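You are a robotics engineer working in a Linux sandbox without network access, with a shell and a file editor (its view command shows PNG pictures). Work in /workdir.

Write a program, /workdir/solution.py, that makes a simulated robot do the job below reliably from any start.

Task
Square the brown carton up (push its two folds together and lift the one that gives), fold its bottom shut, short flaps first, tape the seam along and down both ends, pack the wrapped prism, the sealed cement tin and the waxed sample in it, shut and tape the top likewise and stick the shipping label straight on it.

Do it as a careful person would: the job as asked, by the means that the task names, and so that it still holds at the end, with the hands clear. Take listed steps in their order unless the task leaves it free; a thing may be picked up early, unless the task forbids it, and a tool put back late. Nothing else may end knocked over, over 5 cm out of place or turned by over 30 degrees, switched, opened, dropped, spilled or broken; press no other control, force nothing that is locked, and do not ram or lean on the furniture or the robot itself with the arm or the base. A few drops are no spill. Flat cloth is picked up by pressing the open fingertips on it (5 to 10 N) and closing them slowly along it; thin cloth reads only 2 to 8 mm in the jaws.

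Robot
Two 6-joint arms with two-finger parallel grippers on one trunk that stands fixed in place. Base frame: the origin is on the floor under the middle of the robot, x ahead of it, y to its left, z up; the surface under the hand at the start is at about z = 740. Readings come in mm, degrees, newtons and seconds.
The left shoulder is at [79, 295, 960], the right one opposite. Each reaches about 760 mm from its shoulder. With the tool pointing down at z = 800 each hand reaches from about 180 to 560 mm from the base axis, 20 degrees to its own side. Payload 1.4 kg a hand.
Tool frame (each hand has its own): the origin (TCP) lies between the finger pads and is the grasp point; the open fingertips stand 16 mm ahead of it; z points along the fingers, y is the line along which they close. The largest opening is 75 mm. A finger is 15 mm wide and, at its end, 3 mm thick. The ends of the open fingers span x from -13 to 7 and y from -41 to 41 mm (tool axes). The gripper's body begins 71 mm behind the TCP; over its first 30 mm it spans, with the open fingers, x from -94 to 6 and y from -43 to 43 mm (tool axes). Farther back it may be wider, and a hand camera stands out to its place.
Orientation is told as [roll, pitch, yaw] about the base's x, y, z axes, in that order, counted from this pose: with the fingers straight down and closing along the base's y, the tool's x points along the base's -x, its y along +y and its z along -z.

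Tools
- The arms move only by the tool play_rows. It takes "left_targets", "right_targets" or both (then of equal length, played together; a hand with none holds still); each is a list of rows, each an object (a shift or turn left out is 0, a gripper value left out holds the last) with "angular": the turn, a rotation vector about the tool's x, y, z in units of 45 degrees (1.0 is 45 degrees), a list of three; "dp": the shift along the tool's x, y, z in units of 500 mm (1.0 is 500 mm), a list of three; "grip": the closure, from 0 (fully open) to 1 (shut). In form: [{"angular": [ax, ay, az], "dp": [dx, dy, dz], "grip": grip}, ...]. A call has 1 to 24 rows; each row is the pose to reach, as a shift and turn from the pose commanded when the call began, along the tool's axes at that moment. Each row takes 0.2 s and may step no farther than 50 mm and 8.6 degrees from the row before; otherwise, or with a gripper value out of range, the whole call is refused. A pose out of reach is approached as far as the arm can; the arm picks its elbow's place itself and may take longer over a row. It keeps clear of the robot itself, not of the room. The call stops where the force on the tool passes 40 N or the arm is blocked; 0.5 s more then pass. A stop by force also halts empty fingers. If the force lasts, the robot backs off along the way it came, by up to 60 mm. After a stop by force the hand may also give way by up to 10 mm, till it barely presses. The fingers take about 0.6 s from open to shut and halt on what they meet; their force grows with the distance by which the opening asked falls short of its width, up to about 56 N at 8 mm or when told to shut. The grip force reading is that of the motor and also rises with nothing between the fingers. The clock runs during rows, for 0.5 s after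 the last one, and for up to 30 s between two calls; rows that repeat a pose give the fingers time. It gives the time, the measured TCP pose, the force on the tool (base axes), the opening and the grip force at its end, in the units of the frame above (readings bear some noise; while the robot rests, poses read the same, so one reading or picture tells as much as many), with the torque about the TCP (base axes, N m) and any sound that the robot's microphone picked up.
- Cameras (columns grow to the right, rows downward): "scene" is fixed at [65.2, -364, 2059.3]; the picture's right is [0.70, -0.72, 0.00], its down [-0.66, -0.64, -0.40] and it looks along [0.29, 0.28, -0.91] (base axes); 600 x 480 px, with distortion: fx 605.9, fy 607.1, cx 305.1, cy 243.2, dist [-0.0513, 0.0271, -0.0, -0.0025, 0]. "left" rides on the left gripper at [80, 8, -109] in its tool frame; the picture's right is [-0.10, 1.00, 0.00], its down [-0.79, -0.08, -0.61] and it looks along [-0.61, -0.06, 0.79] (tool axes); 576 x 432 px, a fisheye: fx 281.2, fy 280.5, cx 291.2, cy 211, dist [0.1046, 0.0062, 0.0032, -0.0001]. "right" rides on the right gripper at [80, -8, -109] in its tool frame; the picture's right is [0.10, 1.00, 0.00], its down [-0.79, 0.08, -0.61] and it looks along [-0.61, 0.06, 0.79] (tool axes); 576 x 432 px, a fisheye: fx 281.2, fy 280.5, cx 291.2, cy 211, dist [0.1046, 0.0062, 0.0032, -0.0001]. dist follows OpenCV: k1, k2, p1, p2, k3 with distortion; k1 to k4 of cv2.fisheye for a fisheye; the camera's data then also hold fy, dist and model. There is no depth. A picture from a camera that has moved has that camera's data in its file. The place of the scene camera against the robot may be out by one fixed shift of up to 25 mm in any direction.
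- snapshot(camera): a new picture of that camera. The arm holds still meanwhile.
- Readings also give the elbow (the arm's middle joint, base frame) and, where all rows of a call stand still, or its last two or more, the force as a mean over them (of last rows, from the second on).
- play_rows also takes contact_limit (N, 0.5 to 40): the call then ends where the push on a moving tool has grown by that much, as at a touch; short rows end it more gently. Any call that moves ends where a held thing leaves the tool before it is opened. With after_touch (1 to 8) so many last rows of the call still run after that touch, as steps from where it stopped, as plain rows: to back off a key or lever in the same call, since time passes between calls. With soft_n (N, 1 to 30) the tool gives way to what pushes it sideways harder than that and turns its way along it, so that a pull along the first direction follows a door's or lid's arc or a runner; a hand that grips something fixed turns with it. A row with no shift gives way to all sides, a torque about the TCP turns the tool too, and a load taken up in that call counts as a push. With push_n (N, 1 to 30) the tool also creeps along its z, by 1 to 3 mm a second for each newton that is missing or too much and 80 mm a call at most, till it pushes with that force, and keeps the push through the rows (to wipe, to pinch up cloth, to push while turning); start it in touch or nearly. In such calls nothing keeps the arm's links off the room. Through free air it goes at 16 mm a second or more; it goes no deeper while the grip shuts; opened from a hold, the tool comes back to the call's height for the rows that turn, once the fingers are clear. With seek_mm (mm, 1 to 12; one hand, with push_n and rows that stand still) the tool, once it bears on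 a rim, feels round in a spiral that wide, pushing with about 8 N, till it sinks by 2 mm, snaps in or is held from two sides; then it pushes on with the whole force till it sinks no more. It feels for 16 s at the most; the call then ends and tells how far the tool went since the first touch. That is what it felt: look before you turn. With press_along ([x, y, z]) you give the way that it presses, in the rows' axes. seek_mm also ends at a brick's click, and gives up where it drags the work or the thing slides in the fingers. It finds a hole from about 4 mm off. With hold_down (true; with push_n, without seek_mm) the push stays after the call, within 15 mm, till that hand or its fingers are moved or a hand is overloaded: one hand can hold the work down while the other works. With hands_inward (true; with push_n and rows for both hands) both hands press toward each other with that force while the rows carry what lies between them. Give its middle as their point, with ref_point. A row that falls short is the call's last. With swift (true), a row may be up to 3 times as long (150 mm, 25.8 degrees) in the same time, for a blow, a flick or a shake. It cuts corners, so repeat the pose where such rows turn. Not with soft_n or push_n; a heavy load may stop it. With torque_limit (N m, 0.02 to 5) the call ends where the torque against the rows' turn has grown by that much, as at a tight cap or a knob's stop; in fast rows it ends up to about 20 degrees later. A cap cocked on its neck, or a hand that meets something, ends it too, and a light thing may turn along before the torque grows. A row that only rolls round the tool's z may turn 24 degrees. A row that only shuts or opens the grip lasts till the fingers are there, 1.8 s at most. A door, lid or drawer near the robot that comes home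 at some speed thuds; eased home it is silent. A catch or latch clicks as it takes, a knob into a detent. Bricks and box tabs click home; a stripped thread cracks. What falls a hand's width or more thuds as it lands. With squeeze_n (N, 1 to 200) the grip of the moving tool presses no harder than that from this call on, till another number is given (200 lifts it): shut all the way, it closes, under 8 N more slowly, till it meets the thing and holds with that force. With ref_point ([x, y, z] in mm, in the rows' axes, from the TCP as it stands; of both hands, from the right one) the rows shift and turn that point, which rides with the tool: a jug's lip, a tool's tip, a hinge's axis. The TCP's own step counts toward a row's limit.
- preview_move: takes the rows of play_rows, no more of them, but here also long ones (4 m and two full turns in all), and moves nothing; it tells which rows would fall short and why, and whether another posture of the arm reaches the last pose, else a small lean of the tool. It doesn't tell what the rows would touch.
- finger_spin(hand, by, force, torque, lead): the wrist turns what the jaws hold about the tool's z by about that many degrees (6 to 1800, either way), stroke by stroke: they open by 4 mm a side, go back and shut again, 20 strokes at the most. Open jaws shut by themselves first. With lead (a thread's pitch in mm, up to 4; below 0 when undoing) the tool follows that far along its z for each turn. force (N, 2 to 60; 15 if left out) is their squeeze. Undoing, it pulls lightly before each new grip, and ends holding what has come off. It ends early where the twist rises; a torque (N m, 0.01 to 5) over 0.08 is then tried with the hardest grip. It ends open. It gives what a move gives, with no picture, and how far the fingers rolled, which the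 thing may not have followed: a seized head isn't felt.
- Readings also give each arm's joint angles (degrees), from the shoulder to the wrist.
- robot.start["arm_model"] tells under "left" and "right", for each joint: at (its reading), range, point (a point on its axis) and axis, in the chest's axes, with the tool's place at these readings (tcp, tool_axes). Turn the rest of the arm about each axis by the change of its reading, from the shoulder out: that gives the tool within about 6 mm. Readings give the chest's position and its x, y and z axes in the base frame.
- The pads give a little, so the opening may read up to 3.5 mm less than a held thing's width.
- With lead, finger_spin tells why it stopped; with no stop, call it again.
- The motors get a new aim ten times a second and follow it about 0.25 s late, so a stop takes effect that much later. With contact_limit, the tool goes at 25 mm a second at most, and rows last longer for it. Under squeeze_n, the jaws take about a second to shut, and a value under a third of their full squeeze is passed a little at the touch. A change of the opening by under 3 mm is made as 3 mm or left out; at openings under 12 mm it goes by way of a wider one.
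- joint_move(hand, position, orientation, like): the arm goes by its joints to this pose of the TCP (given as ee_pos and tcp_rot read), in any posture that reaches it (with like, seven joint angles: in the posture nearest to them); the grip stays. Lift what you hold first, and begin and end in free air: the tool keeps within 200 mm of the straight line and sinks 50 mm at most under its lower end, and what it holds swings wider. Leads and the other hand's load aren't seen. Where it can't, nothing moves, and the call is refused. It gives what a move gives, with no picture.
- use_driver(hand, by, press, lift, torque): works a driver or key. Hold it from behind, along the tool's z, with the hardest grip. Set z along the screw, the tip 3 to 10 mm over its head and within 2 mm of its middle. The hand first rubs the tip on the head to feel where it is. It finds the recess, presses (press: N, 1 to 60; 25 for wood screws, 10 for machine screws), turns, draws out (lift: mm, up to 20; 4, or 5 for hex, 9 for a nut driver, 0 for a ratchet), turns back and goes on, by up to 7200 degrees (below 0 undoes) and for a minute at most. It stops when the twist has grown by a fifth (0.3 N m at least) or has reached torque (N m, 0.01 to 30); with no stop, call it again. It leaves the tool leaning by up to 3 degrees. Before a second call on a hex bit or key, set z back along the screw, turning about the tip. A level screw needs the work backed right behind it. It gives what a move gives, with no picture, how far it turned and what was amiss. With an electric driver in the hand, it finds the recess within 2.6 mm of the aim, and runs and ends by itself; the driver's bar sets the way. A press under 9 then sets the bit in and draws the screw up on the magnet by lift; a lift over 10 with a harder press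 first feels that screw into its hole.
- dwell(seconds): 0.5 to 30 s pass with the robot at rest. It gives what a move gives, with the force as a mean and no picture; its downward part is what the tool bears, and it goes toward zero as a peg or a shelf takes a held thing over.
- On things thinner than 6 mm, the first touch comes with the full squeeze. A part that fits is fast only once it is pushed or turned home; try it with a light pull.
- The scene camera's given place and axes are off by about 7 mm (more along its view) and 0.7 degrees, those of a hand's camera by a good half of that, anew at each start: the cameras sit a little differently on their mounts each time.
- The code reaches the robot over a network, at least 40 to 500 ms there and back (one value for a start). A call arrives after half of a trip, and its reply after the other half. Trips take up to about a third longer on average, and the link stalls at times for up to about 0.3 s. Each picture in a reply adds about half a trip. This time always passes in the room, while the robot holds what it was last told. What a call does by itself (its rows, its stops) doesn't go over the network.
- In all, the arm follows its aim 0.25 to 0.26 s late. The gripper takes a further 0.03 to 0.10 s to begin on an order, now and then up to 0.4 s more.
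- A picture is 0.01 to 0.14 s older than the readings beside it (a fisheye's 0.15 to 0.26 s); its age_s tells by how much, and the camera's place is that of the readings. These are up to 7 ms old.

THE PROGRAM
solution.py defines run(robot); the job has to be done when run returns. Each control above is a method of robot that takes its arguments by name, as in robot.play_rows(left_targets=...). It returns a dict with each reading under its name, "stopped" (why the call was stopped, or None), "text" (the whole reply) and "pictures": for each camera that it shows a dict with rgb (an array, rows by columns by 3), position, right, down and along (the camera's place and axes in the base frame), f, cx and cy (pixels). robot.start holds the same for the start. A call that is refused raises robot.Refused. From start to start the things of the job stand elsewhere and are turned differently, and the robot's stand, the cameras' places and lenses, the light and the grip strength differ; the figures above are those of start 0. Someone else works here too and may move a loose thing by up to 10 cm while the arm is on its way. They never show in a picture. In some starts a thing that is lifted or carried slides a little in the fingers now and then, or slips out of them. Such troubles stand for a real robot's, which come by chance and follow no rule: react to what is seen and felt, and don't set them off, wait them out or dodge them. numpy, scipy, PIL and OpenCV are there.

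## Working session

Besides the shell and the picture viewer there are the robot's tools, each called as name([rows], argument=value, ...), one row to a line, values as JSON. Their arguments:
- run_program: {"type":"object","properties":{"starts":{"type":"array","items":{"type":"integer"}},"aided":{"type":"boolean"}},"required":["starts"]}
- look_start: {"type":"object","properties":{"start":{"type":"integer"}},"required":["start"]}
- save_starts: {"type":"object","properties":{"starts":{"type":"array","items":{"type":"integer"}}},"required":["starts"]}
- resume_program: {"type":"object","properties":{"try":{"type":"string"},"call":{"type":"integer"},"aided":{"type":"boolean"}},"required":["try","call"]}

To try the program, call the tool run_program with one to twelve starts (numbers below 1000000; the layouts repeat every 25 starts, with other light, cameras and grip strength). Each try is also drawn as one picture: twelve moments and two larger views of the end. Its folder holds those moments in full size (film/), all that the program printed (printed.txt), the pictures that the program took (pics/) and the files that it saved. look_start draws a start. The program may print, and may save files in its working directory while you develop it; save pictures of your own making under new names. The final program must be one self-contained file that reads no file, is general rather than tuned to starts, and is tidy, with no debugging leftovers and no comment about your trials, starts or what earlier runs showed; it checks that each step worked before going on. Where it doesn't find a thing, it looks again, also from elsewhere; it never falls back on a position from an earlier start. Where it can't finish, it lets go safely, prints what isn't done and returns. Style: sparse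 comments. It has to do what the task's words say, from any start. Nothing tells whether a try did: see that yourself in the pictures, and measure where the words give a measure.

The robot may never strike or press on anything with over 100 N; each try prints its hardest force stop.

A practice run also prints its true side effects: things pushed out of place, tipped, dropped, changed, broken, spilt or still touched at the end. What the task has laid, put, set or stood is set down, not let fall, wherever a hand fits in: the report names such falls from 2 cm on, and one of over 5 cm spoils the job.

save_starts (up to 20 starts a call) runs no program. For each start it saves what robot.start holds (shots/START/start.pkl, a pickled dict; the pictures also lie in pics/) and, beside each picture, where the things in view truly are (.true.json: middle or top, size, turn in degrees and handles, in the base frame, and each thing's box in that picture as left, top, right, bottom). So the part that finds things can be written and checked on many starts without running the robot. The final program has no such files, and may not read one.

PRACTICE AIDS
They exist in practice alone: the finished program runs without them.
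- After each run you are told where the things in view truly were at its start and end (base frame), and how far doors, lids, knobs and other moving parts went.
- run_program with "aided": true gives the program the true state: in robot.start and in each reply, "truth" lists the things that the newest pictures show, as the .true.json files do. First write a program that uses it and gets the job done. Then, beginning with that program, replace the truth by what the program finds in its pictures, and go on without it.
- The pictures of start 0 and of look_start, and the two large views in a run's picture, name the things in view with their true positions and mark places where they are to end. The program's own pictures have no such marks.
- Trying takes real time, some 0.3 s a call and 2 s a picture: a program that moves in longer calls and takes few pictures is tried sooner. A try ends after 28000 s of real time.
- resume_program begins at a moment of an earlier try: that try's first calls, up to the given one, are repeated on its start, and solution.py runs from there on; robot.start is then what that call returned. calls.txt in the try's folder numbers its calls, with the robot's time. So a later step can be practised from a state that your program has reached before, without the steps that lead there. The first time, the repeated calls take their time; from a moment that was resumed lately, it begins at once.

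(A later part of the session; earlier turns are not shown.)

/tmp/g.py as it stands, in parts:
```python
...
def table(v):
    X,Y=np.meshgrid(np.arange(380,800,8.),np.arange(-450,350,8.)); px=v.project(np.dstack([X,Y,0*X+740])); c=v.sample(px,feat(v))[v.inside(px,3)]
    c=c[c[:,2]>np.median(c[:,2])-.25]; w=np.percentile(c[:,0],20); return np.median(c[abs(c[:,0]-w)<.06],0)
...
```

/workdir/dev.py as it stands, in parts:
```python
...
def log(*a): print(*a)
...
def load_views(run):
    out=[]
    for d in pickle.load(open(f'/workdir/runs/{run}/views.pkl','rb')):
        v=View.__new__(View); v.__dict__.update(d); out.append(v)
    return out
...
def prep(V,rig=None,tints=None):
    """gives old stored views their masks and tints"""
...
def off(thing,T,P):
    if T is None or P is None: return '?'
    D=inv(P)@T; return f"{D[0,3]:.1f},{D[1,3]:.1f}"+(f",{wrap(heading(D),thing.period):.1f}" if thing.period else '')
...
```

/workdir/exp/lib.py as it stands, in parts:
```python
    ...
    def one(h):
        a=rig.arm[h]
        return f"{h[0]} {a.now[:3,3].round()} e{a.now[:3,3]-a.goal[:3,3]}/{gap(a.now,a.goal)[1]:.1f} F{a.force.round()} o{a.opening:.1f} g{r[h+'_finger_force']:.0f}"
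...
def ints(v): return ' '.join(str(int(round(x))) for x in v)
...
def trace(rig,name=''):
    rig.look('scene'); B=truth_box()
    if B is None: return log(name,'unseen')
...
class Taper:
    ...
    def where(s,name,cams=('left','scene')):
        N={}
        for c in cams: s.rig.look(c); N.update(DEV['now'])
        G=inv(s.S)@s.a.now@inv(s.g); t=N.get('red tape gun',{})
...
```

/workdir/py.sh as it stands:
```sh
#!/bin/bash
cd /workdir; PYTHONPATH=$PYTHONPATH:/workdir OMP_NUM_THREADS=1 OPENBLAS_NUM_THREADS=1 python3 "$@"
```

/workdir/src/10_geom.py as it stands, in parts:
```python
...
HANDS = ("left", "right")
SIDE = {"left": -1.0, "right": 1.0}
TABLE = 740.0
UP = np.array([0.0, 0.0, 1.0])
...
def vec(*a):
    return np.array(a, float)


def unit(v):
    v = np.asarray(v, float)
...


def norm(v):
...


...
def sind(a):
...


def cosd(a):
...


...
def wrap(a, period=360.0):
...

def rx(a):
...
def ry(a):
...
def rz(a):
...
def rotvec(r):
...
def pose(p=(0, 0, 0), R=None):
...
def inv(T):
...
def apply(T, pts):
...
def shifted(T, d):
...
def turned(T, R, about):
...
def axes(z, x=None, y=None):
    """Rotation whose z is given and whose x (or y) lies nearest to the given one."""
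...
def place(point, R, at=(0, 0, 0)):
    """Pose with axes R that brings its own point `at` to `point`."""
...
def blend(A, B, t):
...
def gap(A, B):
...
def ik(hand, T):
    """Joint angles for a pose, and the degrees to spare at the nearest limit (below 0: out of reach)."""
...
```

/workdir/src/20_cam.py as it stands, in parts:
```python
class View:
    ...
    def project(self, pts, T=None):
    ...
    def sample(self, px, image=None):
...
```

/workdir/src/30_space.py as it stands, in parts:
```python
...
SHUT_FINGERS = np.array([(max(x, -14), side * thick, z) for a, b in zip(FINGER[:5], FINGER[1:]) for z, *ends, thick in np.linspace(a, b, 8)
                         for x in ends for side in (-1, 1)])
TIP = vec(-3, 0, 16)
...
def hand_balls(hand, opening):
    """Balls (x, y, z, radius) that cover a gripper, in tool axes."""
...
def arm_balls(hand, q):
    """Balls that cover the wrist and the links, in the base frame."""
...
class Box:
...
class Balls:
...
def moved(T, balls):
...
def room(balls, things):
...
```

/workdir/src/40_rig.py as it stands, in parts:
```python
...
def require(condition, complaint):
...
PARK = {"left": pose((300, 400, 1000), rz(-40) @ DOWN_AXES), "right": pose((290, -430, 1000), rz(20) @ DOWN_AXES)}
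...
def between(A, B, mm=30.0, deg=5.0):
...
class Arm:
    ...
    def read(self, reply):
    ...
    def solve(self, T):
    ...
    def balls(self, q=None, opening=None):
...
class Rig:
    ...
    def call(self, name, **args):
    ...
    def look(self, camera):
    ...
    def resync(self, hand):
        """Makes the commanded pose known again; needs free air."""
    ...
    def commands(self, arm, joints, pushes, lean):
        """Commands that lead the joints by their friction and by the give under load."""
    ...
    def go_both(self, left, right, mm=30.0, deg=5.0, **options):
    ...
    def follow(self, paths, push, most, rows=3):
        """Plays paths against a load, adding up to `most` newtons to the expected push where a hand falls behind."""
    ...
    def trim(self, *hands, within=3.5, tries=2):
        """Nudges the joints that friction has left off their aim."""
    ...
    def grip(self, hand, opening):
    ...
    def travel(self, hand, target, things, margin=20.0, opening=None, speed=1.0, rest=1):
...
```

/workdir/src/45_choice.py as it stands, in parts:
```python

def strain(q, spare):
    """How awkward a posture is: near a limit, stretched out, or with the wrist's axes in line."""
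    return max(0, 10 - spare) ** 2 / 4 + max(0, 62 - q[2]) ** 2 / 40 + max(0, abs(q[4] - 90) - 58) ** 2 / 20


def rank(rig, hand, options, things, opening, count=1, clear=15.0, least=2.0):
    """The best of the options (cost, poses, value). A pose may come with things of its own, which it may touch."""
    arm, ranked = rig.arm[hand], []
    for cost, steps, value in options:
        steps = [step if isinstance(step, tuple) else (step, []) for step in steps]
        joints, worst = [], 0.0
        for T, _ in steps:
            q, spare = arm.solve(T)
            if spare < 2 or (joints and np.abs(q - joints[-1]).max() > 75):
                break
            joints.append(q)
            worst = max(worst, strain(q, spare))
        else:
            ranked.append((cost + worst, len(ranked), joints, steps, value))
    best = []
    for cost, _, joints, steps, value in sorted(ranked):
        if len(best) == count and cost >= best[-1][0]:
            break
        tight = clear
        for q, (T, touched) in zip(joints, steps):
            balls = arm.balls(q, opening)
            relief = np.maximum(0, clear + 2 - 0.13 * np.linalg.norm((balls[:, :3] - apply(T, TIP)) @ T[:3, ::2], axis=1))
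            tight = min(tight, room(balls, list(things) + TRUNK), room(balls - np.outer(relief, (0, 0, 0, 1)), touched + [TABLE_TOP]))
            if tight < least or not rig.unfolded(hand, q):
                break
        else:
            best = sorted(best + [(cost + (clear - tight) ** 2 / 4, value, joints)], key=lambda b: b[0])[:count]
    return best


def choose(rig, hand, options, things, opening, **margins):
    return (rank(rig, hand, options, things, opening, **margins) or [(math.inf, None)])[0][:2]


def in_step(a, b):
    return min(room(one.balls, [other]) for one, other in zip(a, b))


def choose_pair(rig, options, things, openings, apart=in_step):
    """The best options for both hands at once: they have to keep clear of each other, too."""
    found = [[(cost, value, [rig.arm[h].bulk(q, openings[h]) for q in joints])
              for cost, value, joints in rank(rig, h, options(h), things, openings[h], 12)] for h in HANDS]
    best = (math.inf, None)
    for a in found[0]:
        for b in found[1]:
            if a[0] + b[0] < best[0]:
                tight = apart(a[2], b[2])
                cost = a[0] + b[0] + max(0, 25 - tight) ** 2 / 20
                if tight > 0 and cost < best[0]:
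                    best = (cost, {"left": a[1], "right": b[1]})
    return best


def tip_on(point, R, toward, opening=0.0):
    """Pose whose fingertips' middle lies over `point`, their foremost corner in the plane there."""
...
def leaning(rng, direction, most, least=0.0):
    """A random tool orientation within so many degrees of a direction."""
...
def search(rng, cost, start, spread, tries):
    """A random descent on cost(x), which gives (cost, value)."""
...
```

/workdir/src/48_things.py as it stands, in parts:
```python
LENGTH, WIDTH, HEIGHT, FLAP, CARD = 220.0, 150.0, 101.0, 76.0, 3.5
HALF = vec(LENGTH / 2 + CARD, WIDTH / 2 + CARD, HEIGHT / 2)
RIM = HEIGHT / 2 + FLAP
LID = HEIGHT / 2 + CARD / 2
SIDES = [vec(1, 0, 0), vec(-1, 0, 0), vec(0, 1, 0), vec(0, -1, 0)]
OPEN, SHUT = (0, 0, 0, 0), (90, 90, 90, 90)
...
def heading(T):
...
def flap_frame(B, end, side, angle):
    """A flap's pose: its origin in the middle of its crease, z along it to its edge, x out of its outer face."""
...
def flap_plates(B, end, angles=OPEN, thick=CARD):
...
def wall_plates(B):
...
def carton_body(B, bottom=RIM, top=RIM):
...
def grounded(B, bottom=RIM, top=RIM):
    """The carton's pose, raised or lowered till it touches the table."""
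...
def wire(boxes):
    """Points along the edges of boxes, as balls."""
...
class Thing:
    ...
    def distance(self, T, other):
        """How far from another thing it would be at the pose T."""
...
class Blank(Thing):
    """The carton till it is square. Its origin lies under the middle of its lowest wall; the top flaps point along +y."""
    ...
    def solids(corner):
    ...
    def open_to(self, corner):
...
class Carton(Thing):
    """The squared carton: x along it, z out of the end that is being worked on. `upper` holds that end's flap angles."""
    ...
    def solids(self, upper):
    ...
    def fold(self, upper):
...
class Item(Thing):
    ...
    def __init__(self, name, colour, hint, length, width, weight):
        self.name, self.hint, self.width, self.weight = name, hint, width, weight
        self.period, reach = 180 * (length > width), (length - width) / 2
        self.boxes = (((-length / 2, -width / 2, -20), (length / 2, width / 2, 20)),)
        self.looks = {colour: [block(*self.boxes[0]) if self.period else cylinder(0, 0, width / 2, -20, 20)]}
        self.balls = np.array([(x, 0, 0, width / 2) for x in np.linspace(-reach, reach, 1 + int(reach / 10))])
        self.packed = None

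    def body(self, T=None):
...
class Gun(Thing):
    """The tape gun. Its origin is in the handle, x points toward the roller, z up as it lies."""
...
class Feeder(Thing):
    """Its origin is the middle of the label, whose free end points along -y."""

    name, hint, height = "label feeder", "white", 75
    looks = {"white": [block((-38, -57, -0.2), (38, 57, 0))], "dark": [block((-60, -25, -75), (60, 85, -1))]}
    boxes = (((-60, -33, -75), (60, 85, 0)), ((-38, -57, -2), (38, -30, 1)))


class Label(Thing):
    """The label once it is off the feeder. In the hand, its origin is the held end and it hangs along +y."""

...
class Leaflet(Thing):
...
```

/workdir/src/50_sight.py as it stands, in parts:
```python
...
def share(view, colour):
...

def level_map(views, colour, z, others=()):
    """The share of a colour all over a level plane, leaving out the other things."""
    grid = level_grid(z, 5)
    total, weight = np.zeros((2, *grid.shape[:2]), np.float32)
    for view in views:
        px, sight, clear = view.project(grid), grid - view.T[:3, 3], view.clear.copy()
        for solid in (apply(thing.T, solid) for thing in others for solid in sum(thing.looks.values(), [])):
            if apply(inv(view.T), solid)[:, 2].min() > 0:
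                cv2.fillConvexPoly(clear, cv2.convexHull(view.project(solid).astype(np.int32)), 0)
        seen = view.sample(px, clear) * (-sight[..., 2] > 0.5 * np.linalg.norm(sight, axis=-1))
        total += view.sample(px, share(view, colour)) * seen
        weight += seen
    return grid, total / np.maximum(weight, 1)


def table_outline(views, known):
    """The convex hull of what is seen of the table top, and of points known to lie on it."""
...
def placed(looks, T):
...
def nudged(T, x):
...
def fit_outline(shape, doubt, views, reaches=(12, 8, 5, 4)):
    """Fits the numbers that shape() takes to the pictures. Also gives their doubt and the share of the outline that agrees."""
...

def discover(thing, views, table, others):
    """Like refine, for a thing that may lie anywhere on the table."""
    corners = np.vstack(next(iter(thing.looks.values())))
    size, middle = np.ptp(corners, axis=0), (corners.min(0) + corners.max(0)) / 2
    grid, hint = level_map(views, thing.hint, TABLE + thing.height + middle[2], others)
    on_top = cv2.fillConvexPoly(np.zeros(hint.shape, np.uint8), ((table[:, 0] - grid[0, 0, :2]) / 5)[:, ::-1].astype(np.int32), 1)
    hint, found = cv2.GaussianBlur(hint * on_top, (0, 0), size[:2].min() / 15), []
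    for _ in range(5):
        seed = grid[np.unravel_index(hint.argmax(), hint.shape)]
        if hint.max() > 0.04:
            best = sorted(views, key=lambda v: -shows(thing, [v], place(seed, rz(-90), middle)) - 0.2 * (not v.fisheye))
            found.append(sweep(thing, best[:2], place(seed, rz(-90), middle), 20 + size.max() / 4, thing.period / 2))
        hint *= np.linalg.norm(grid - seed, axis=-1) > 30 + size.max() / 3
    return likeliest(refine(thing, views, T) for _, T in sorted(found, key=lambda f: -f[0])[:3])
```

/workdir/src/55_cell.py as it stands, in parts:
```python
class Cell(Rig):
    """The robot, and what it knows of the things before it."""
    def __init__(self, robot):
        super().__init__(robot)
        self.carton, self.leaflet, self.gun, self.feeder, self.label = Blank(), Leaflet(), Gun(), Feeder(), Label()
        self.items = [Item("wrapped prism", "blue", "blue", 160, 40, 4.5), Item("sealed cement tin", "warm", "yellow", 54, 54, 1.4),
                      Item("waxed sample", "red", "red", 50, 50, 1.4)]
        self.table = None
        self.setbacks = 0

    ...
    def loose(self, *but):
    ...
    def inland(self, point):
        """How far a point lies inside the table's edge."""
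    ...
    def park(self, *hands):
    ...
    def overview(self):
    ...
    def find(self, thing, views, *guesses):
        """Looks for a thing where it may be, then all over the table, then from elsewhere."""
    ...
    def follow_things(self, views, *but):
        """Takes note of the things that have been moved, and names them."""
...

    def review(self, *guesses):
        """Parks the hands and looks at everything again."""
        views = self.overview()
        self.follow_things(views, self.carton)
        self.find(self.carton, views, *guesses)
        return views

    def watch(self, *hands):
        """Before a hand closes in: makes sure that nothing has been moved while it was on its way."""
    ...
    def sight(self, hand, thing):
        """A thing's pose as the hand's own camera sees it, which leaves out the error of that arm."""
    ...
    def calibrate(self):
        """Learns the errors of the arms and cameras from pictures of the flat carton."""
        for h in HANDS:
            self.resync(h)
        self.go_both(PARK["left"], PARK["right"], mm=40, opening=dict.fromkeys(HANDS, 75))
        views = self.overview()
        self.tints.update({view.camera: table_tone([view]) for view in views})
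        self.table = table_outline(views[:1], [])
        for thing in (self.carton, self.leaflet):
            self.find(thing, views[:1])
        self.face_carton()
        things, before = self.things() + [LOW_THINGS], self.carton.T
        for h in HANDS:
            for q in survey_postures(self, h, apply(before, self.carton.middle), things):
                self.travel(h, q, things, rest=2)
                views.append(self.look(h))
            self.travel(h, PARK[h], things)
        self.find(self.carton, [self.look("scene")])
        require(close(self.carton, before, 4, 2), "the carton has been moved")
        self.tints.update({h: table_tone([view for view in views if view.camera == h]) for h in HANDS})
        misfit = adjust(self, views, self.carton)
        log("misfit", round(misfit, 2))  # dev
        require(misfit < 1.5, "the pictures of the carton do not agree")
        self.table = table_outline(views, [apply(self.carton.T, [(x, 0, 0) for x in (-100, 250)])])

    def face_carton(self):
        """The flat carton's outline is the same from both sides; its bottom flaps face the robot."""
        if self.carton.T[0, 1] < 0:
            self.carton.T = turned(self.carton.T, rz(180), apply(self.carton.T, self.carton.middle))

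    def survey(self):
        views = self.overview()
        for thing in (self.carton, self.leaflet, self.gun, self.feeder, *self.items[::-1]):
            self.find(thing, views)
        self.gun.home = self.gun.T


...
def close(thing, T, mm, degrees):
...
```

View /workdir/v/a.png

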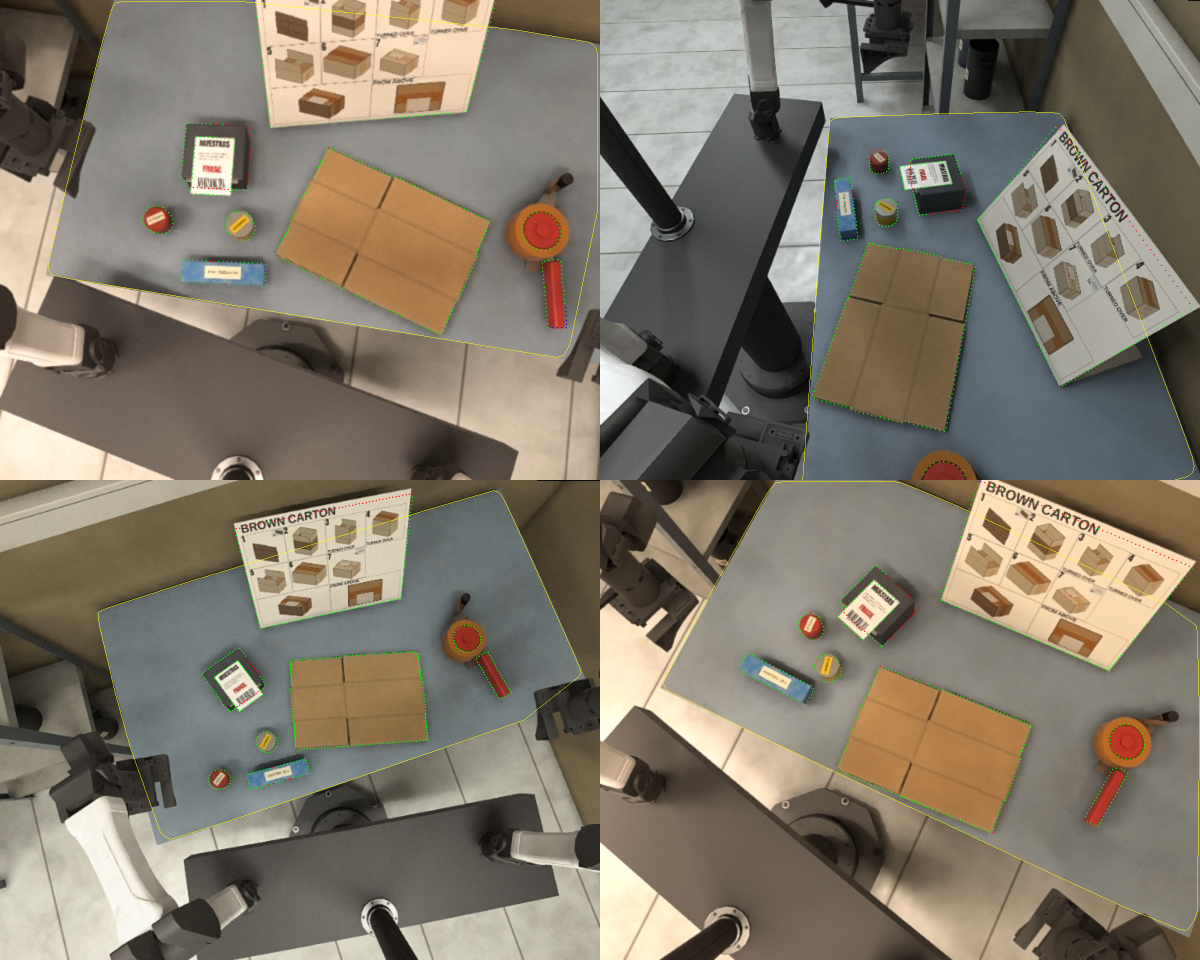

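```bash
cd /workdir && python3 - <<'E'
f='src/45_choice.py'
s=open(f).read()
s=s.replace('''def rank(rig, hand, options, things, opening, count=1, clear=15.0, least=2.0):''','''def rank(rig, hand, options, things, opening, count=1, clear=15.0, least=2.0):''')
s=s.replace('''    found = [[(cost, value, [rig.arm[h].bulk(q, openings[h]) for q in joints])
              for cost, value, joints in rank(rig, h, options(h), things, openings[h], 12)] for h in HANDS]
    best = (math.inf, None)
''','''    found, best = [], NO_PLAN
    for h, opening in zip(HANDS, openings):
        found.append([(cost, value, [rig.arm[h].bulk(q, opening) for q in joints])
                      for cost, value, joints in rank(rig, h, options(h), things, opening, 8)])
        if not found[-1]:
            return best
''').replace('def choose_pair(rig, options, things, openings, apart=in_step):','def choose_pair(rig, options, things, openings=(0, 0)):').replace('tight = apart(a[2], b[2])','tight = min(room(one.balls, [other]) for one, other in zip(a[2], b[2]))')
s=s.replace('''def in_step(a, b):
    return min(room(one.balls, [other]) for one, other in zip(a, b))


''','').replace('or [(math.inf, None)])','or [NO_PLAN])').replace('''

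def strain''','''

NO_PLAN = (math.inf, None)


def cheapest(plans):
    return min([NO_PLAN, *plans], key=lambda plan: plan[0])


def strain''',1)
s=s.replace('''    for cost, steps, value in options:
        steps = [step if isinstance(step, tuple) else (step, []) for step in steps]
        joints, worst = [], 0.0
        for T, _ in steps:
            q, spare = arm.solve(T)
''','''    for cost, poses, value in options:
        joints, steps, worst = [], [], 0.0
        for step in poses:
            steps.append(step if isinstance(step, tuple) else (step, []))
            q, spare = arm.solve(steps[-1][0])
''')
open(f,'w').write(s)
E
cat > src/57_move.py <<'E'


def footing(rig, thing, T, spare=()):
    """The cost of a place for a thing: near the table's edge or near other things. Those to spare can be moved off."""
    lowest = moved(T, wire(thing.boxes))
    overhang = -min(rig.inland(p) for p in lowest[lowest[:, 2] < TABLE + 5][::2])
    if rig.inland(apply(T, thing.middle)) < (58 if thing is rig.carton else 38):
        return math.inf
    cost = max(0, overhang) / 6 * (thing is not rig.gun)
    for other in rig.loose(thing):
        wanted = 40 if other in rig.items else 30
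        least = min(thing.distance(thing.T, other) - 3, 14)
        way = [blend(thing.T, T, t) for t in (0.25, 0.5, 0.75) if thing not in rig.items]
        apart = thing.distance(T, other)
        if other in spare:
            cost += 5 * (apart < wanted or any(thing.distance(P, other) < least for P in way))
        elif apart < least or any(thing.distance(P, other) < least for P in way):
            return math.inf
        else:
            cost += max(0, wanted - apart) / 3
    return cost


def find_place(rig, thing, usual, spread, ground, cost, tries=14):
    """The best place near the usual one (x, y, heading), and its cost. `ground` is quick to reckon, `cost` is slow."""
    def place_for(steps):
        return thing.at(*(usual + steps * np.array(spread)))

    def total(steps):
        T = place_for(steps)
        fee = steps @ steps / 2 + ground(T)
        return (fee + cost(T), T) if fee < best[0] else NO_PLAN

    grid = itertools.product(*[range(-7, 8) if step else [0] for step in spread])
    heap, best, failed = sorted((np.dot(steps, steps) / 2, False, steps) for steps in grid), NO_PLAN, [(99, 99, 99)]
    while heap and len(failed) < 90:
        fee, grounded_yet, steps = heapq.heappop(heap)
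        if fee == math.inf:
            break
        if np.abs(np.subtract(failed, steps)).sum(1).min() < 2:
            continue
        if not grounded_yet:
            heapq.heappush(heap, (fee + ground(place_for(vec(*steps))), True, steps))
            continue
        found = total(vec(*steps))
        failed.append(steps)
        if found[0] < best[0]:
            best, start = found, vec(*steps)
        tries -= best is not NO_PLAN
        if tries == 0 or fee > best[0]:
            break
    for step in np.vstack([np.eye(3), -np.eye(3)]) * 0.7 if best is not NO_PLAN else []:
        found = total(start + step)
        if found[0] < best[0]:
            best, start = found, start + step
    return best


def position(rig, cost, usual, mover, enough):
    """Brings the carton to where the next step costs little. mover(rig, goal, things) gives a cost and the move."""
    carton, fixed = rig.carton, rig.things(rig.carton, *rig.items)

    def ground(T):
        return footing(rig, carton, T, rig.items)

    for patience in (6, 20, 60, 999):
        standing = carton.T[2, 2] > 0.9
        here = ground(carton.T) + cost(rig, carton.T, fixed) if standing else math.inf
        log("position", cost.__name__, where(carton.T), "here", round(min(here, 999)))  # dev
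        if here < enough + patience:
            return
        there, goal = find_place(rig, carton, usual, (18, 28, 8), ground, lambda T: total_of(
            lambda: cost(rig, T, fixed), lambda: mover(rig, T, fixed)[0] / 2))
        log("   goal", goal is not None and where(goal), round(min(there, 999)))  # dev
        if goal is None or here < ground(goal) + cost(rig, goal, fixed) + patience:
            break
        make_room(rig, [blend(carton.T, goal, t) for t in np.linspace(0, 1, 6)])
        move = mover(rig, goal, rig.things(carton))[1]
        require(move, "the carton cannot be moved")
        rig.guesses = [goal]
        move()
        carton.T, rig.guesses = goal, [carton.T]
        rig.review()
        enough = ground(goal) + cost(rig, goal, fixed)
    require(here < math.inf, "no place for the carton is in reach")


def total_of(*costs):
    """The sum of costs that are reckoned only while it is finite."""
    total = 0.0
    for cost in costs:
        total += cost() if total < math.inf else 0
    return total


def from_above(T):
    return [shifted(T, UP * 65), T]


def hold_for(rig, hand, thing, grasps, *places):
    """The best of the grasps for taking or setting the thing at each of the places."""
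    options = [(cost + abs(rig.arm[hand].solve(places[0] @ grasp)[0][5]) / 60, sum((from_above(T @ grasp) for T in places), []), grasp)
               for cost, grasp in grasps]
    return choose(rig, hand, options, rig.things(thing), min(75, thing.width + 22), least=4)


def take(rig, hand, thing, grasp):
    arm, opening = rig.arm[hand], min(75, thing.width + 26)
    rig.park(rig.other(hand).hand)
    rig.travel(hand, from_above(thing.T @ grasp)[0], rig.things(), opening=opening, rest=2)
    P = rig.sight(hand, thing) @ grasp
    rig.go(hand, shifted(P, UP * 45), mm=12)
    rig.trim(hand)
    rig.go(hand, P, mm=10)
    rig.grip(hand, 0)
    log("   took", thing.name, arm.opening)  # dev
    require(abs(arm.opening - thing.width + 1) < 5, f"the {thing.name} is not in the jaws")
    arm.hold(thing, grasp)
    thing.loose = False


def set_down(rig, hand, T):
    """Lowers the held thing from just above its place and lets go."""
    arm = rig.arm[hand]
    thing, P = arm.held, T @ arm.grasp
    rig.go(hand, P, mm=9, deg=4, rest=2)
    arm.hold(None)
    thing.T, thing.loose = T, True
    rig.grip(hand, min(75, thing.width + 26))
    rig.go(hand, from_above(P)[0], mm=15)


def bring_over(rig, hand, T):
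    arm = rig.arm[hand]
    rig.travel(hand, from_above(T @ arm.grasp)[0], rig.things(), speed=0.7)
    rig.trim(hand)


def shift_item(rig, item, usual, cost):
    """Sets an item down elsewhere on the table."""
    def mover(T):
        return min((hold_for(rig, h, item, item.grasps(), item.T, T) + (h,) for h in HANDS), key=lambda plan: plan[0])

    goal = find_place(rig, item, (*usual, heading(item.T)), (30, 40, 14), lambda T: footing(rig, item, T),
                      lambda T: total_of(lambda: cost(T), lambda: mover(T)[0]), 25)[1]
    require(goal is not None, f"no room for the {item.name}")
    _, grasp, hand = mover(goal)
    log("shift", item.name, hand, where(item.T), "to", where(goal), round(_))  # dev
    take(rig, hand, item, grasp)
    rig.go(hand, from_above(rig.arm[hand].goal)[0], mm=12)
    bring_over(rig, hand, goal)
    set_down(rig, hand, goal)
    rig.find(item, rig.overview())


def picking(rig, hand, item, T):
    """The cost of taking an item from a place in a way that suits the packing."""
    return hold_for(rig, hand, item, item.grasps(item.tilts), T)[0]


def make_room(rig, track, *zones):
    """Moves the items out of the carton's track and out of the zones."""
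    bodies = [body for T in track for body in rig.carton.body(T)]
    for item in rig.loose(rig.carton, rig.leaflet, rig.gun, rig.feeder):
        def cost(T):
            apart = room(moved(T, item.balls), bodies + list(zones))
            return max(0, 130 - apart) / 8 + min(40, *(picking(rig, h, item, T) for h in HANDS)) / 2 if apart > 45 else math.inf

        apart = [room(moved(item.T, item.balls), [body]) for body in bodies]
        if apart[-1] < min(25, apart[0] - 3) or min(apart) < min(14, apart[0] - 3) or room(moved(item.T, item.balls), zones) < 0:
            shift_item(rig, item, (430, 280), cost)


def dragging(rig, goal, things):
    """Slides the carton, flat or shut, with a fingertip of each hand pressed on it."""
    carton, start, dice = rig.carton, rig.carton.T, rig.dice()
    flat = isinstance(carton, Blank)
    press, spin = 5.0 if flat else 9.0, wrap(heading(goal) - heading(start))
    patches = ({"left": ((-75, 0, 9), (0, -45, 11)), "right": ((200, 0, 13), (120, -45, 13))} if flat
               else {h: ((SIDE[h] * 92, 0, LID), (SIDE[h] * 75, -60, LID)) for h in HANDS})

    def hold(spot, R, t, z=0.0):
        return tip_on(apply(blend(start, goal, t), spot) + UP * z, rz(spin * t) @ R, -UP)

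    def options(h):
        best, worst = np.array(patches[h])
        for _ in range(200):
            spot, R = best + (worst - best) * dice.random(3), leaning(dice, -UP, 42)
            way = functools.partial(hold, spot, R)
            yield norm(spot - best) / 15 + 8 * (1 + R[2, 2]), itertools.starmap(way, ((0, 30), (0, 0), (0.5, 0), (1, 0), (1, 30))), way

    def move():
        for h in HANDS:
            rig.travel(h, ways[h](0, 30), rig.things(), opening=0)
        rig.watch(*HANDS)
        n = 1 + int(max(gap(ways[h](0), ways[h](1))[0] for h in HANDS) / 10)
        steps = ([(0, z, 0, 0) for z in (20, 12, 6, 2, 0)] + [(0, 0, 0.5, 0), (0, 0, 1, 0), (0, 0, 1, 0.5)]
                 + [(k / n, 0, 1, 1) for k in range(n + 1)]
                 + [(1, 0, 1, 1), (1, 0, 1, 0.5), (1, 0, 1, 0), (1, 0, 0.5, 0), (1, 0, 0, 0), (1, 12, 0, 0), (1, 30, 0, 0)])
        rig.run({h: [ways[h](t, z) for t, z, _, _ in steps] for h in HANDS},
                push={h: [unit((ways[h](t + 0.01) - ways[h](t))[:3, 3]) * 0.45 * (press + carton.weight / 2) * ahead - UP * press * down
                          for t, _, down, ahead in steps] for h in HANDS})

    cost, ways = choose_pair(rig, options, things)
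    return cost, ways and move


def pinch(B, side, along, slant, flip, angle=0.0, back=0.0):
    """Pose of a hand that pinches an upper flap so far along its edge; at a slant of 90 it comes from that end."""
    F, edge = flap_frame(B, 1, SIDES[side], min(angle, 77)), flap_frame(B, 1, SIDES[side], angle)
    R = edge[:3, :3] @ axes((0, -sind(slant), -cosd(slant)), y=(flip, 0, 0))
    return place(apply(F, (0, along, 63)), R, (-3, 0, back))


def take_flap(rig, hand, P):
    arm = rig.arm[hand]
    rig.travel(hand, P @ pose((0, 0, -45)), rig.things(), opening=36)
    rig.watch(hand)
    rig.trim(hand, within=5)
    rig.go(hand, P, mm=10)
    rig.grip(hand, 0)
    require(1.2 < arm.opening < 6, "the flap is not in the jaws")
    arm.hold(rig.carton)


def leave_flap(rig, hand):
    arm = rig.arm[hand]
    arm.hold(None)
    rig.run({hand: [arm.goal @ pose((0, 0, -back)) for back in (0, 0, 0, 10, 25, 45)]}, {hand: 32})


def sliding(B, goal, at, weight):
    """The wrench, about the point `at`, that makes a carton of this weight slide from B to the goal."""
    feet = apply(B, [(x, y, 0) for x in (-70, 70) for y in (-45, 45)])
    ways = apply(goal @ inv(B), feet) - feet
    forces = ways / (np.linalg.norm(ways, axis=1)[:, None] + 1e-6) * 0.45 * weight / 4
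    return np.r_[forces.sum(0), 0, 0, np.cross(feet - at, forces)[:, 2].sum() / 1000]


def carrying(rig, goal, things):
    """Takes the open carton by an upper flap: through the air if it has to turn over, else sliding."""
    carton, start = rig.carton, rig.carton.T
    lift = 35.0 * (start[2, 2] < 0.9)

    def track(t, up=0.0):
        return shifted(grounded(blend(start, goal, t), carton.bottom), UP * up * lift * (1 + 0.4 * sind(180 * t)))

    def options():
        stations = [(track(t, up), pose((0, 0, -back))) for t, up, back in
                    ((0, 0, 45), (0, 0, 0), (0.25, 1, 0), (0.5, 1, 0), (0.75, 1, 0), (1, 0, 0), (1, 0, 45))]
        for side in range(2 * (carton.upper != OPEN), 4):
            rest = [[carton_body(T, carton.bottom, HEIGHT / 2)] + [p for k, p in enumerate(flap_plates(T, 1, carton.upper, 30)) if k != side]
                    for T, _ in stations]
            for along, slant, flip in itertools.product((-50, 0, 50) if side > 1 else (0,), range(-60, 61, 15), (1, -1)):
                grasp = pinch(pose(), side, along, slant, flip, carton.upper[side])
                yield abs(slant) / 15 + abs(along) / 30 + 6 * (side < 2), zip([T @ grasp @ back for T, back in stations], rest), grasp

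    def bearing(t, up):
        return min(1, 2 * up) * np.r_[UP, np.cross(track(t)[:3, :3] @ -grasp[:3, 3], UP) / 1000] * carton.weight

    def move():
        log("   carry", hand, ints(grasp[:3, 3]), grasp[:3, 2], round(cost))  # dev
        take_flap(rig, hand, track(0) @ grasp)
        if lift:
            steps = ([(0, k / 5) for k in range(1, 6)] + [(t, 1) for t in np.linspace(0, 1, len(between(start, goal, 12, 4)))]
                     + [(1, k / 8) for k in range(8, -1, -1)])
            rig.run({hand: [track(*step) @ grasp for step in steps]}, push={hand: [bearing(*step) for step in steps]}, rest=2)
        else:
            way = [start] + between(start, goal, 8, 3)
            forces = [sliding(a, b, (a @ grasp)[:3, 3], carton.weight) for a, b in zip(way, way[1:])]
            rig.run({hand: [T @ grasp for T in way + [goal] * 2]}, push={hand: [forces[0] / 2, *forces, forces[-1], np.zeros(6)]}, rest=2)
        leave_flap(rig, hand)

    (cost, grasp), hand = min(((choose(rig, h, options(), things, 36), h) for h in HANDS), key=lambda plan: plan[0][0])
    return cost, None if grasp is None else move
E
cat > src/60_square.py <<'E'


def prod(C, hand, s, z, tilt):
    """Pose whose inner fingertip corner lies at (s, z) across the lying carton. The right jaws are 10 mm open."""
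    R = C[:3, :3] @ ry(SIDE[hand] * tilt) @ axes(-UP, x=(0, -1, 0))
    return place(apply(C, (s, 0, z)), R, (-3, -SIDE[hand] * np.sign(R[:, 1] @ C[:3, 0]) * (8 if hand == "right" else 3), 16))


def stop_at(C, s=-118, z=3.4):
    return prod(C, "left", s, z, 35)


def rising(C, corner):
    """Pose of the right hand at the fold that gives: one fingertip on the upper wall, the other against the fold."""
    return prod(C, "right", 99 + WIDTH * cosd(corner), CARD + WIDTH * sind(corner), 30 - corner / 10)


def squaring_cost(rig, C, things):
    poses = {"left": [stop_at(C, -120, 28), stop_at(C), stop_at(C, -150, 60)], "right": [rising(C, a) for a in (3, 30, 60, 90, 120, 147)]}
    corners = np.vstack(Blank.solids(135)["card"])
    swept = wire(((tuple(corners.min(0) + (10, 0, 60)), tuple(corners.max(0) + (0, 0, 45))),))
    tight = room(moved(C, swept), things)
    return sum(choose(rig, h, [(0, poses[h], h)], things, 5, clear=20)[0] for h in HANDS) + max(0, 20 - tight) if tight > 5 else math.inf


def square(rig):
    """Pushes the two folds together, lifts the one that gives, and folds the carton over so that it rests square."""
    blank = rig.carton
    if blank.corner < 6:
        position(rig, squaring_cost, (440, -70, -90), dragging, 4)
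    if blank.corner < 78:
        make_room(rig, [blank.T], Box(blank.T, (-178, -45, 0), (-110, 95, 40)), Box(blank.T, (-160, -RIM - 5, 0), (-110, RIM + 5, 40)))
        push_folds(rig, blank.T, blank.corner)
        rig.review()
    require(blank.corner > 78, "the carton has not come square")
    middle = blank.T @ pose((WIDTH / 2 * cosd(blank.corner), 0, HALF[1]), rx(90))
    rig.carton = Carton(middle, OPEN)


def push_folds(rig, C, corner):
    right, across = rig.arm["right"], C[:3, 0]

    def push(corner, force):
        return -unit(across * (LENGTH + WIDTH * cosd(corner)) + UP * WIDTH * sind(corner)) * force

    def swing(corners, forces, rest=0):
        rig.run({"right": [rising(C, a) for a in corners]}, push={"right": forces}, rest=rest)
        trace(rig, f"swing {corners[-1]:.0f} {ints((right.now - right.goal)[:3, 3] @ C[:3, :3])}")  # dev

    flat = corner < 6
    rig.travel("left", stop_at(C, z=28), rig.things(), opening=0)
    rig.travel("right", prod(C, "right", 269, 30, 30) if flat else shifted(rising(C, corner), -push(corner, 35)), rig.things(), opening=10)
    rig.watch(*HANDS)
    rig.trim(*HANDS)
    rig.go_both(stop_at(C, z=0), prod(C, "right", 269, 5, 30) if flat else right.goal, mm=5)
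    rig.run({"left": [stop_at(C)]}, push={"left": across * 5 - UP * 20}, rest=2)
    if flat:
        z = 7 + (right.now - right.goal)[2, 3]
        rig.go("right", prod(C, "right", 267, z, 30), prod(C, "right", 248, z, 30), mm=4)
        steps = [(0, 0), (0, 3), (0, 6), (4, 6), (8, 6), (12, 6)] + [(15, force) for force in (6, 9, 12, 14, 16, 18, 20, 22, 24, 24)]
        rig.run({"right": [prod(C, "right", 250, z + lift, 30) for lift, _ in steps], "left": [stop_at(C)]}, rest=0,
                push={"right": [-across * force for _, force in steps], "left": [across * (5 + 0.6 * force) - UP * 20 for _, force in steps]})
        trace(rig, "pushed")  # dev
    else:
        rig.go("right", rising(C, corner), mm=6)
    corners = np.arange(max(12, corner), 90, 3)
    swing(corners, [push(a, np.interp(a, (12, 18, 30, 60, 90), (18, 13, 11, 8, 6))) for a in corners])
    require(right.miss < 35, "the fold has got away from the right hand")
    swing((91, 93, 95), [push(90, 5) - UP * force for force in (3, 7, 10)], 1)
    rig.carton.open_to(90)
    rig.run({"left": [stop_at(C)] * 2}, push={"left": [across * 2 - UP * 10, UP * 0]})
    rig.go("left", stop_at(C, -150, 60), mm=25)
    rig.park("left")
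    corners = np.arange(99, 148, 3)
    swing(corners, [-across * np.interp(a, (100, 140), (3, 0)) - UP * np.interp(a, (100, 120, 140), (11, 7, 5)) for a in corners])
    rig.call("dwell", seconds=8)
    corners = np.arange(144, 87, -4)
    swing(corners, [-UP * np.interp(a, (100, 140), (0, 4)) for a in corners], 2)
    rig.go("right", shifted(rising(C, 85), across * 40 + UP * 40))


def tipping(rig, B, things):
    """Holds the carton, shut side up, between two fingertips and lays it on its far end."""
    goal, dice = grounded(B @ pose((15, 0, 0), ry(90)), top=LID), rig.dice()

    @functools.lru_cache(maxsize=None)
    def track(t):
        return shifted(grounded(blend(B, goal, t), top=LID), UP * 10 * sind(180 * t))

    def hold(h, leans, roll, t):
        inward = SIDE[h] * B[:3, 1]
        lean = (leans[0] + t * (leans[1] - leans[0])) @ (np.cross(UP, inward), UP)
        R = rotvec(lean) @ rotvec(B[:3, 1] * (roll + 95 * t)) @ axes(inward, x=UP)
        return tip_on(apply(track(t), (-25, -SIDE[h] * HALF[1], 15)), R, inward)

    def options(h):
        bodies = {t: [carton_body(track(t), top=LID)] for t in np.linspace(0, 1, 5)}
        for _ in range(400):
            ahead = np.clip(dice.uniform(-10, 33) + dice.normal(0, 5, 2), -10, 33)
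            way = functools.partial(hold, h, [vec(dice.uniform(4, 13), -SIDE[h] * a) for a in ahead], dice.uniform(0, 360))
            yield np.abs(ahead).max() / 6, zip(map(way, bodies), bodies.values()), way

    def at(h, t, lift, off):
        return shifted(ways[h](t), UP * lift - SIDE[h] * B[:3, 1] * off)

    def play(steps, rest=1):
        """Steps are (time along the track, lift, distance from the wall, share of the squeeze)."""
        rig.run({h: [at(h, *step[:3]) for step in steps] for h in HANDS}, rest=rest,
                push={h: [SIDE[h] * B[:3, 1] * 7 * step[3] for step in steps] for h in HANDS})
        trace(rig, "tip")  # dev

    def move():
        for h in HANDS:
            rig.travel(h, at(h, 0, 0, 20), rig.things(), opening=0)
        rig.watch()
        rig.trim(*HANDS)
        rig.guesses = [goal]
        play([(0, 0, off, 0) for off in (15, 10, 6, 3, 0, -2)] + [(0, 0, -2, k / 4) for k in range(1, 5)])
        play([(0, lift, -2, 1) for lift in (5, 12, 20, 25)] + [(t, 25, -2, 1) for t in np.linspace(0, 1, 22)], rest=2)
        play([(1, lift, -2, 1) for lift in (20, 14, 9, 5, 2, 0, -3)] + [(1, -3, -2, k / 4) for k in (3, 2, 1, 0)]
             + [(1, 0, off, 0) for off in (3, 8, 15, 25)])
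        rig.carton.T, rig.guesses = goal, [B]

    cost, ways = choose_pair(rig, options, things)
    return cost, ways and move


def tipping_cost(rig, B, things):
    return tipping(rig, B, things)[0]


def tip_over(rig):
    if rig.carton.T[2, 2] > 0.9:
        position(rig, tipping_cost, (460, -80, -25), dragging, 60)
        make_room(rig, [rig.carton.T], carton_body(rig.carton.T @ pose((15, 0, -15), ry(90)), RIM + 15, LID + 15))
        move = tipping(rig, rig.carton.T, rig.things(rig.carton))[1]
        require(move, "no hold for turning the carton over")
        move()
        rig.review()
    require(rig.carton.T[2, 2] < 0.1, "the carton has not turned over")
    rig.carton = Carton(rig.carton.T @ pose(R=ry(180)), SHUT)
E
cat > src/65_fold.py <<'E'


def astride(B, hand, along, across):
    """Axes of a hand that closes across the seam, leaning inward along it and away from the robot."""
    return B[:3, :3] @ rx(across) @ ry(SIDE[hand] * along) @ axes(-UP, x=(SIDE[hand], 0, 0))


def against(F, R, radius):
    """Pose of a shut hand that touches the outside of a flap at its middle, with its tip or with its side."""
    T = place(apply(F, (0, 0, radius)), R, TIP)
    p = apply(inv(F) @ T, SHUT_FINGERS)
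    height = p[:, 0] + 2 * np.maximum(0, p[:, 2] - FLAP)
    weight = np.exp((height.min() - height) / 2)
    return shifted(T, F[:3, :3] @ (CARD / 2 - height.min(), -weight @ p[:, 1] / weight.sum(), 0))


def overfold(carton):
    """How far the short flaps can be pushed in."""
    return 140 if carton.lower == OPEN else 128


def short_for(rig, B, things):
    last, dice, near = overfold(rig.carton), rig.dice(), wall_plates(B) + flap_plates(B, 1)[2:]

    def touch(h, R, angle, off=0.0):
        F = flap_frame(B, 1, SIDES[0] * SIDE[h], angle)
        return shifted(against(F, R, np.interp(angle, (90, 120), (58, 52))), F[:3, 0] * off)

    def options(h):
        for _ in range(70):
            along, across, spin = dice.uniform((20, -20, -25), (172 - last, 20, 25))
            way = functools.partial(touch, h, astride(B, h, along, across) @ rz(spin))
            yield abs(across) / 5 + abs(spin) / 10, ((way(*at), near) for at in ((0, 15), (50,), (90,), (last,))), way

    return choose_pair(rig, options, things)


def short_cost(rig, B, things):
    return short_for(rig, B, things)[0]


def fold_short(rig):
    """Pushes both short flaps in at once, well past shut, and holds them there till their creases have set."""
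    position(rig, short_cost, (440, -30, -90), carrying, 20)
    carton, B, last = rig.carton, rig.carton.T, overfold(rig.carton)
    ways = short_for(rig, B, rig.things(carton))[1]
    require(ways, "the short flaps are out of reach")

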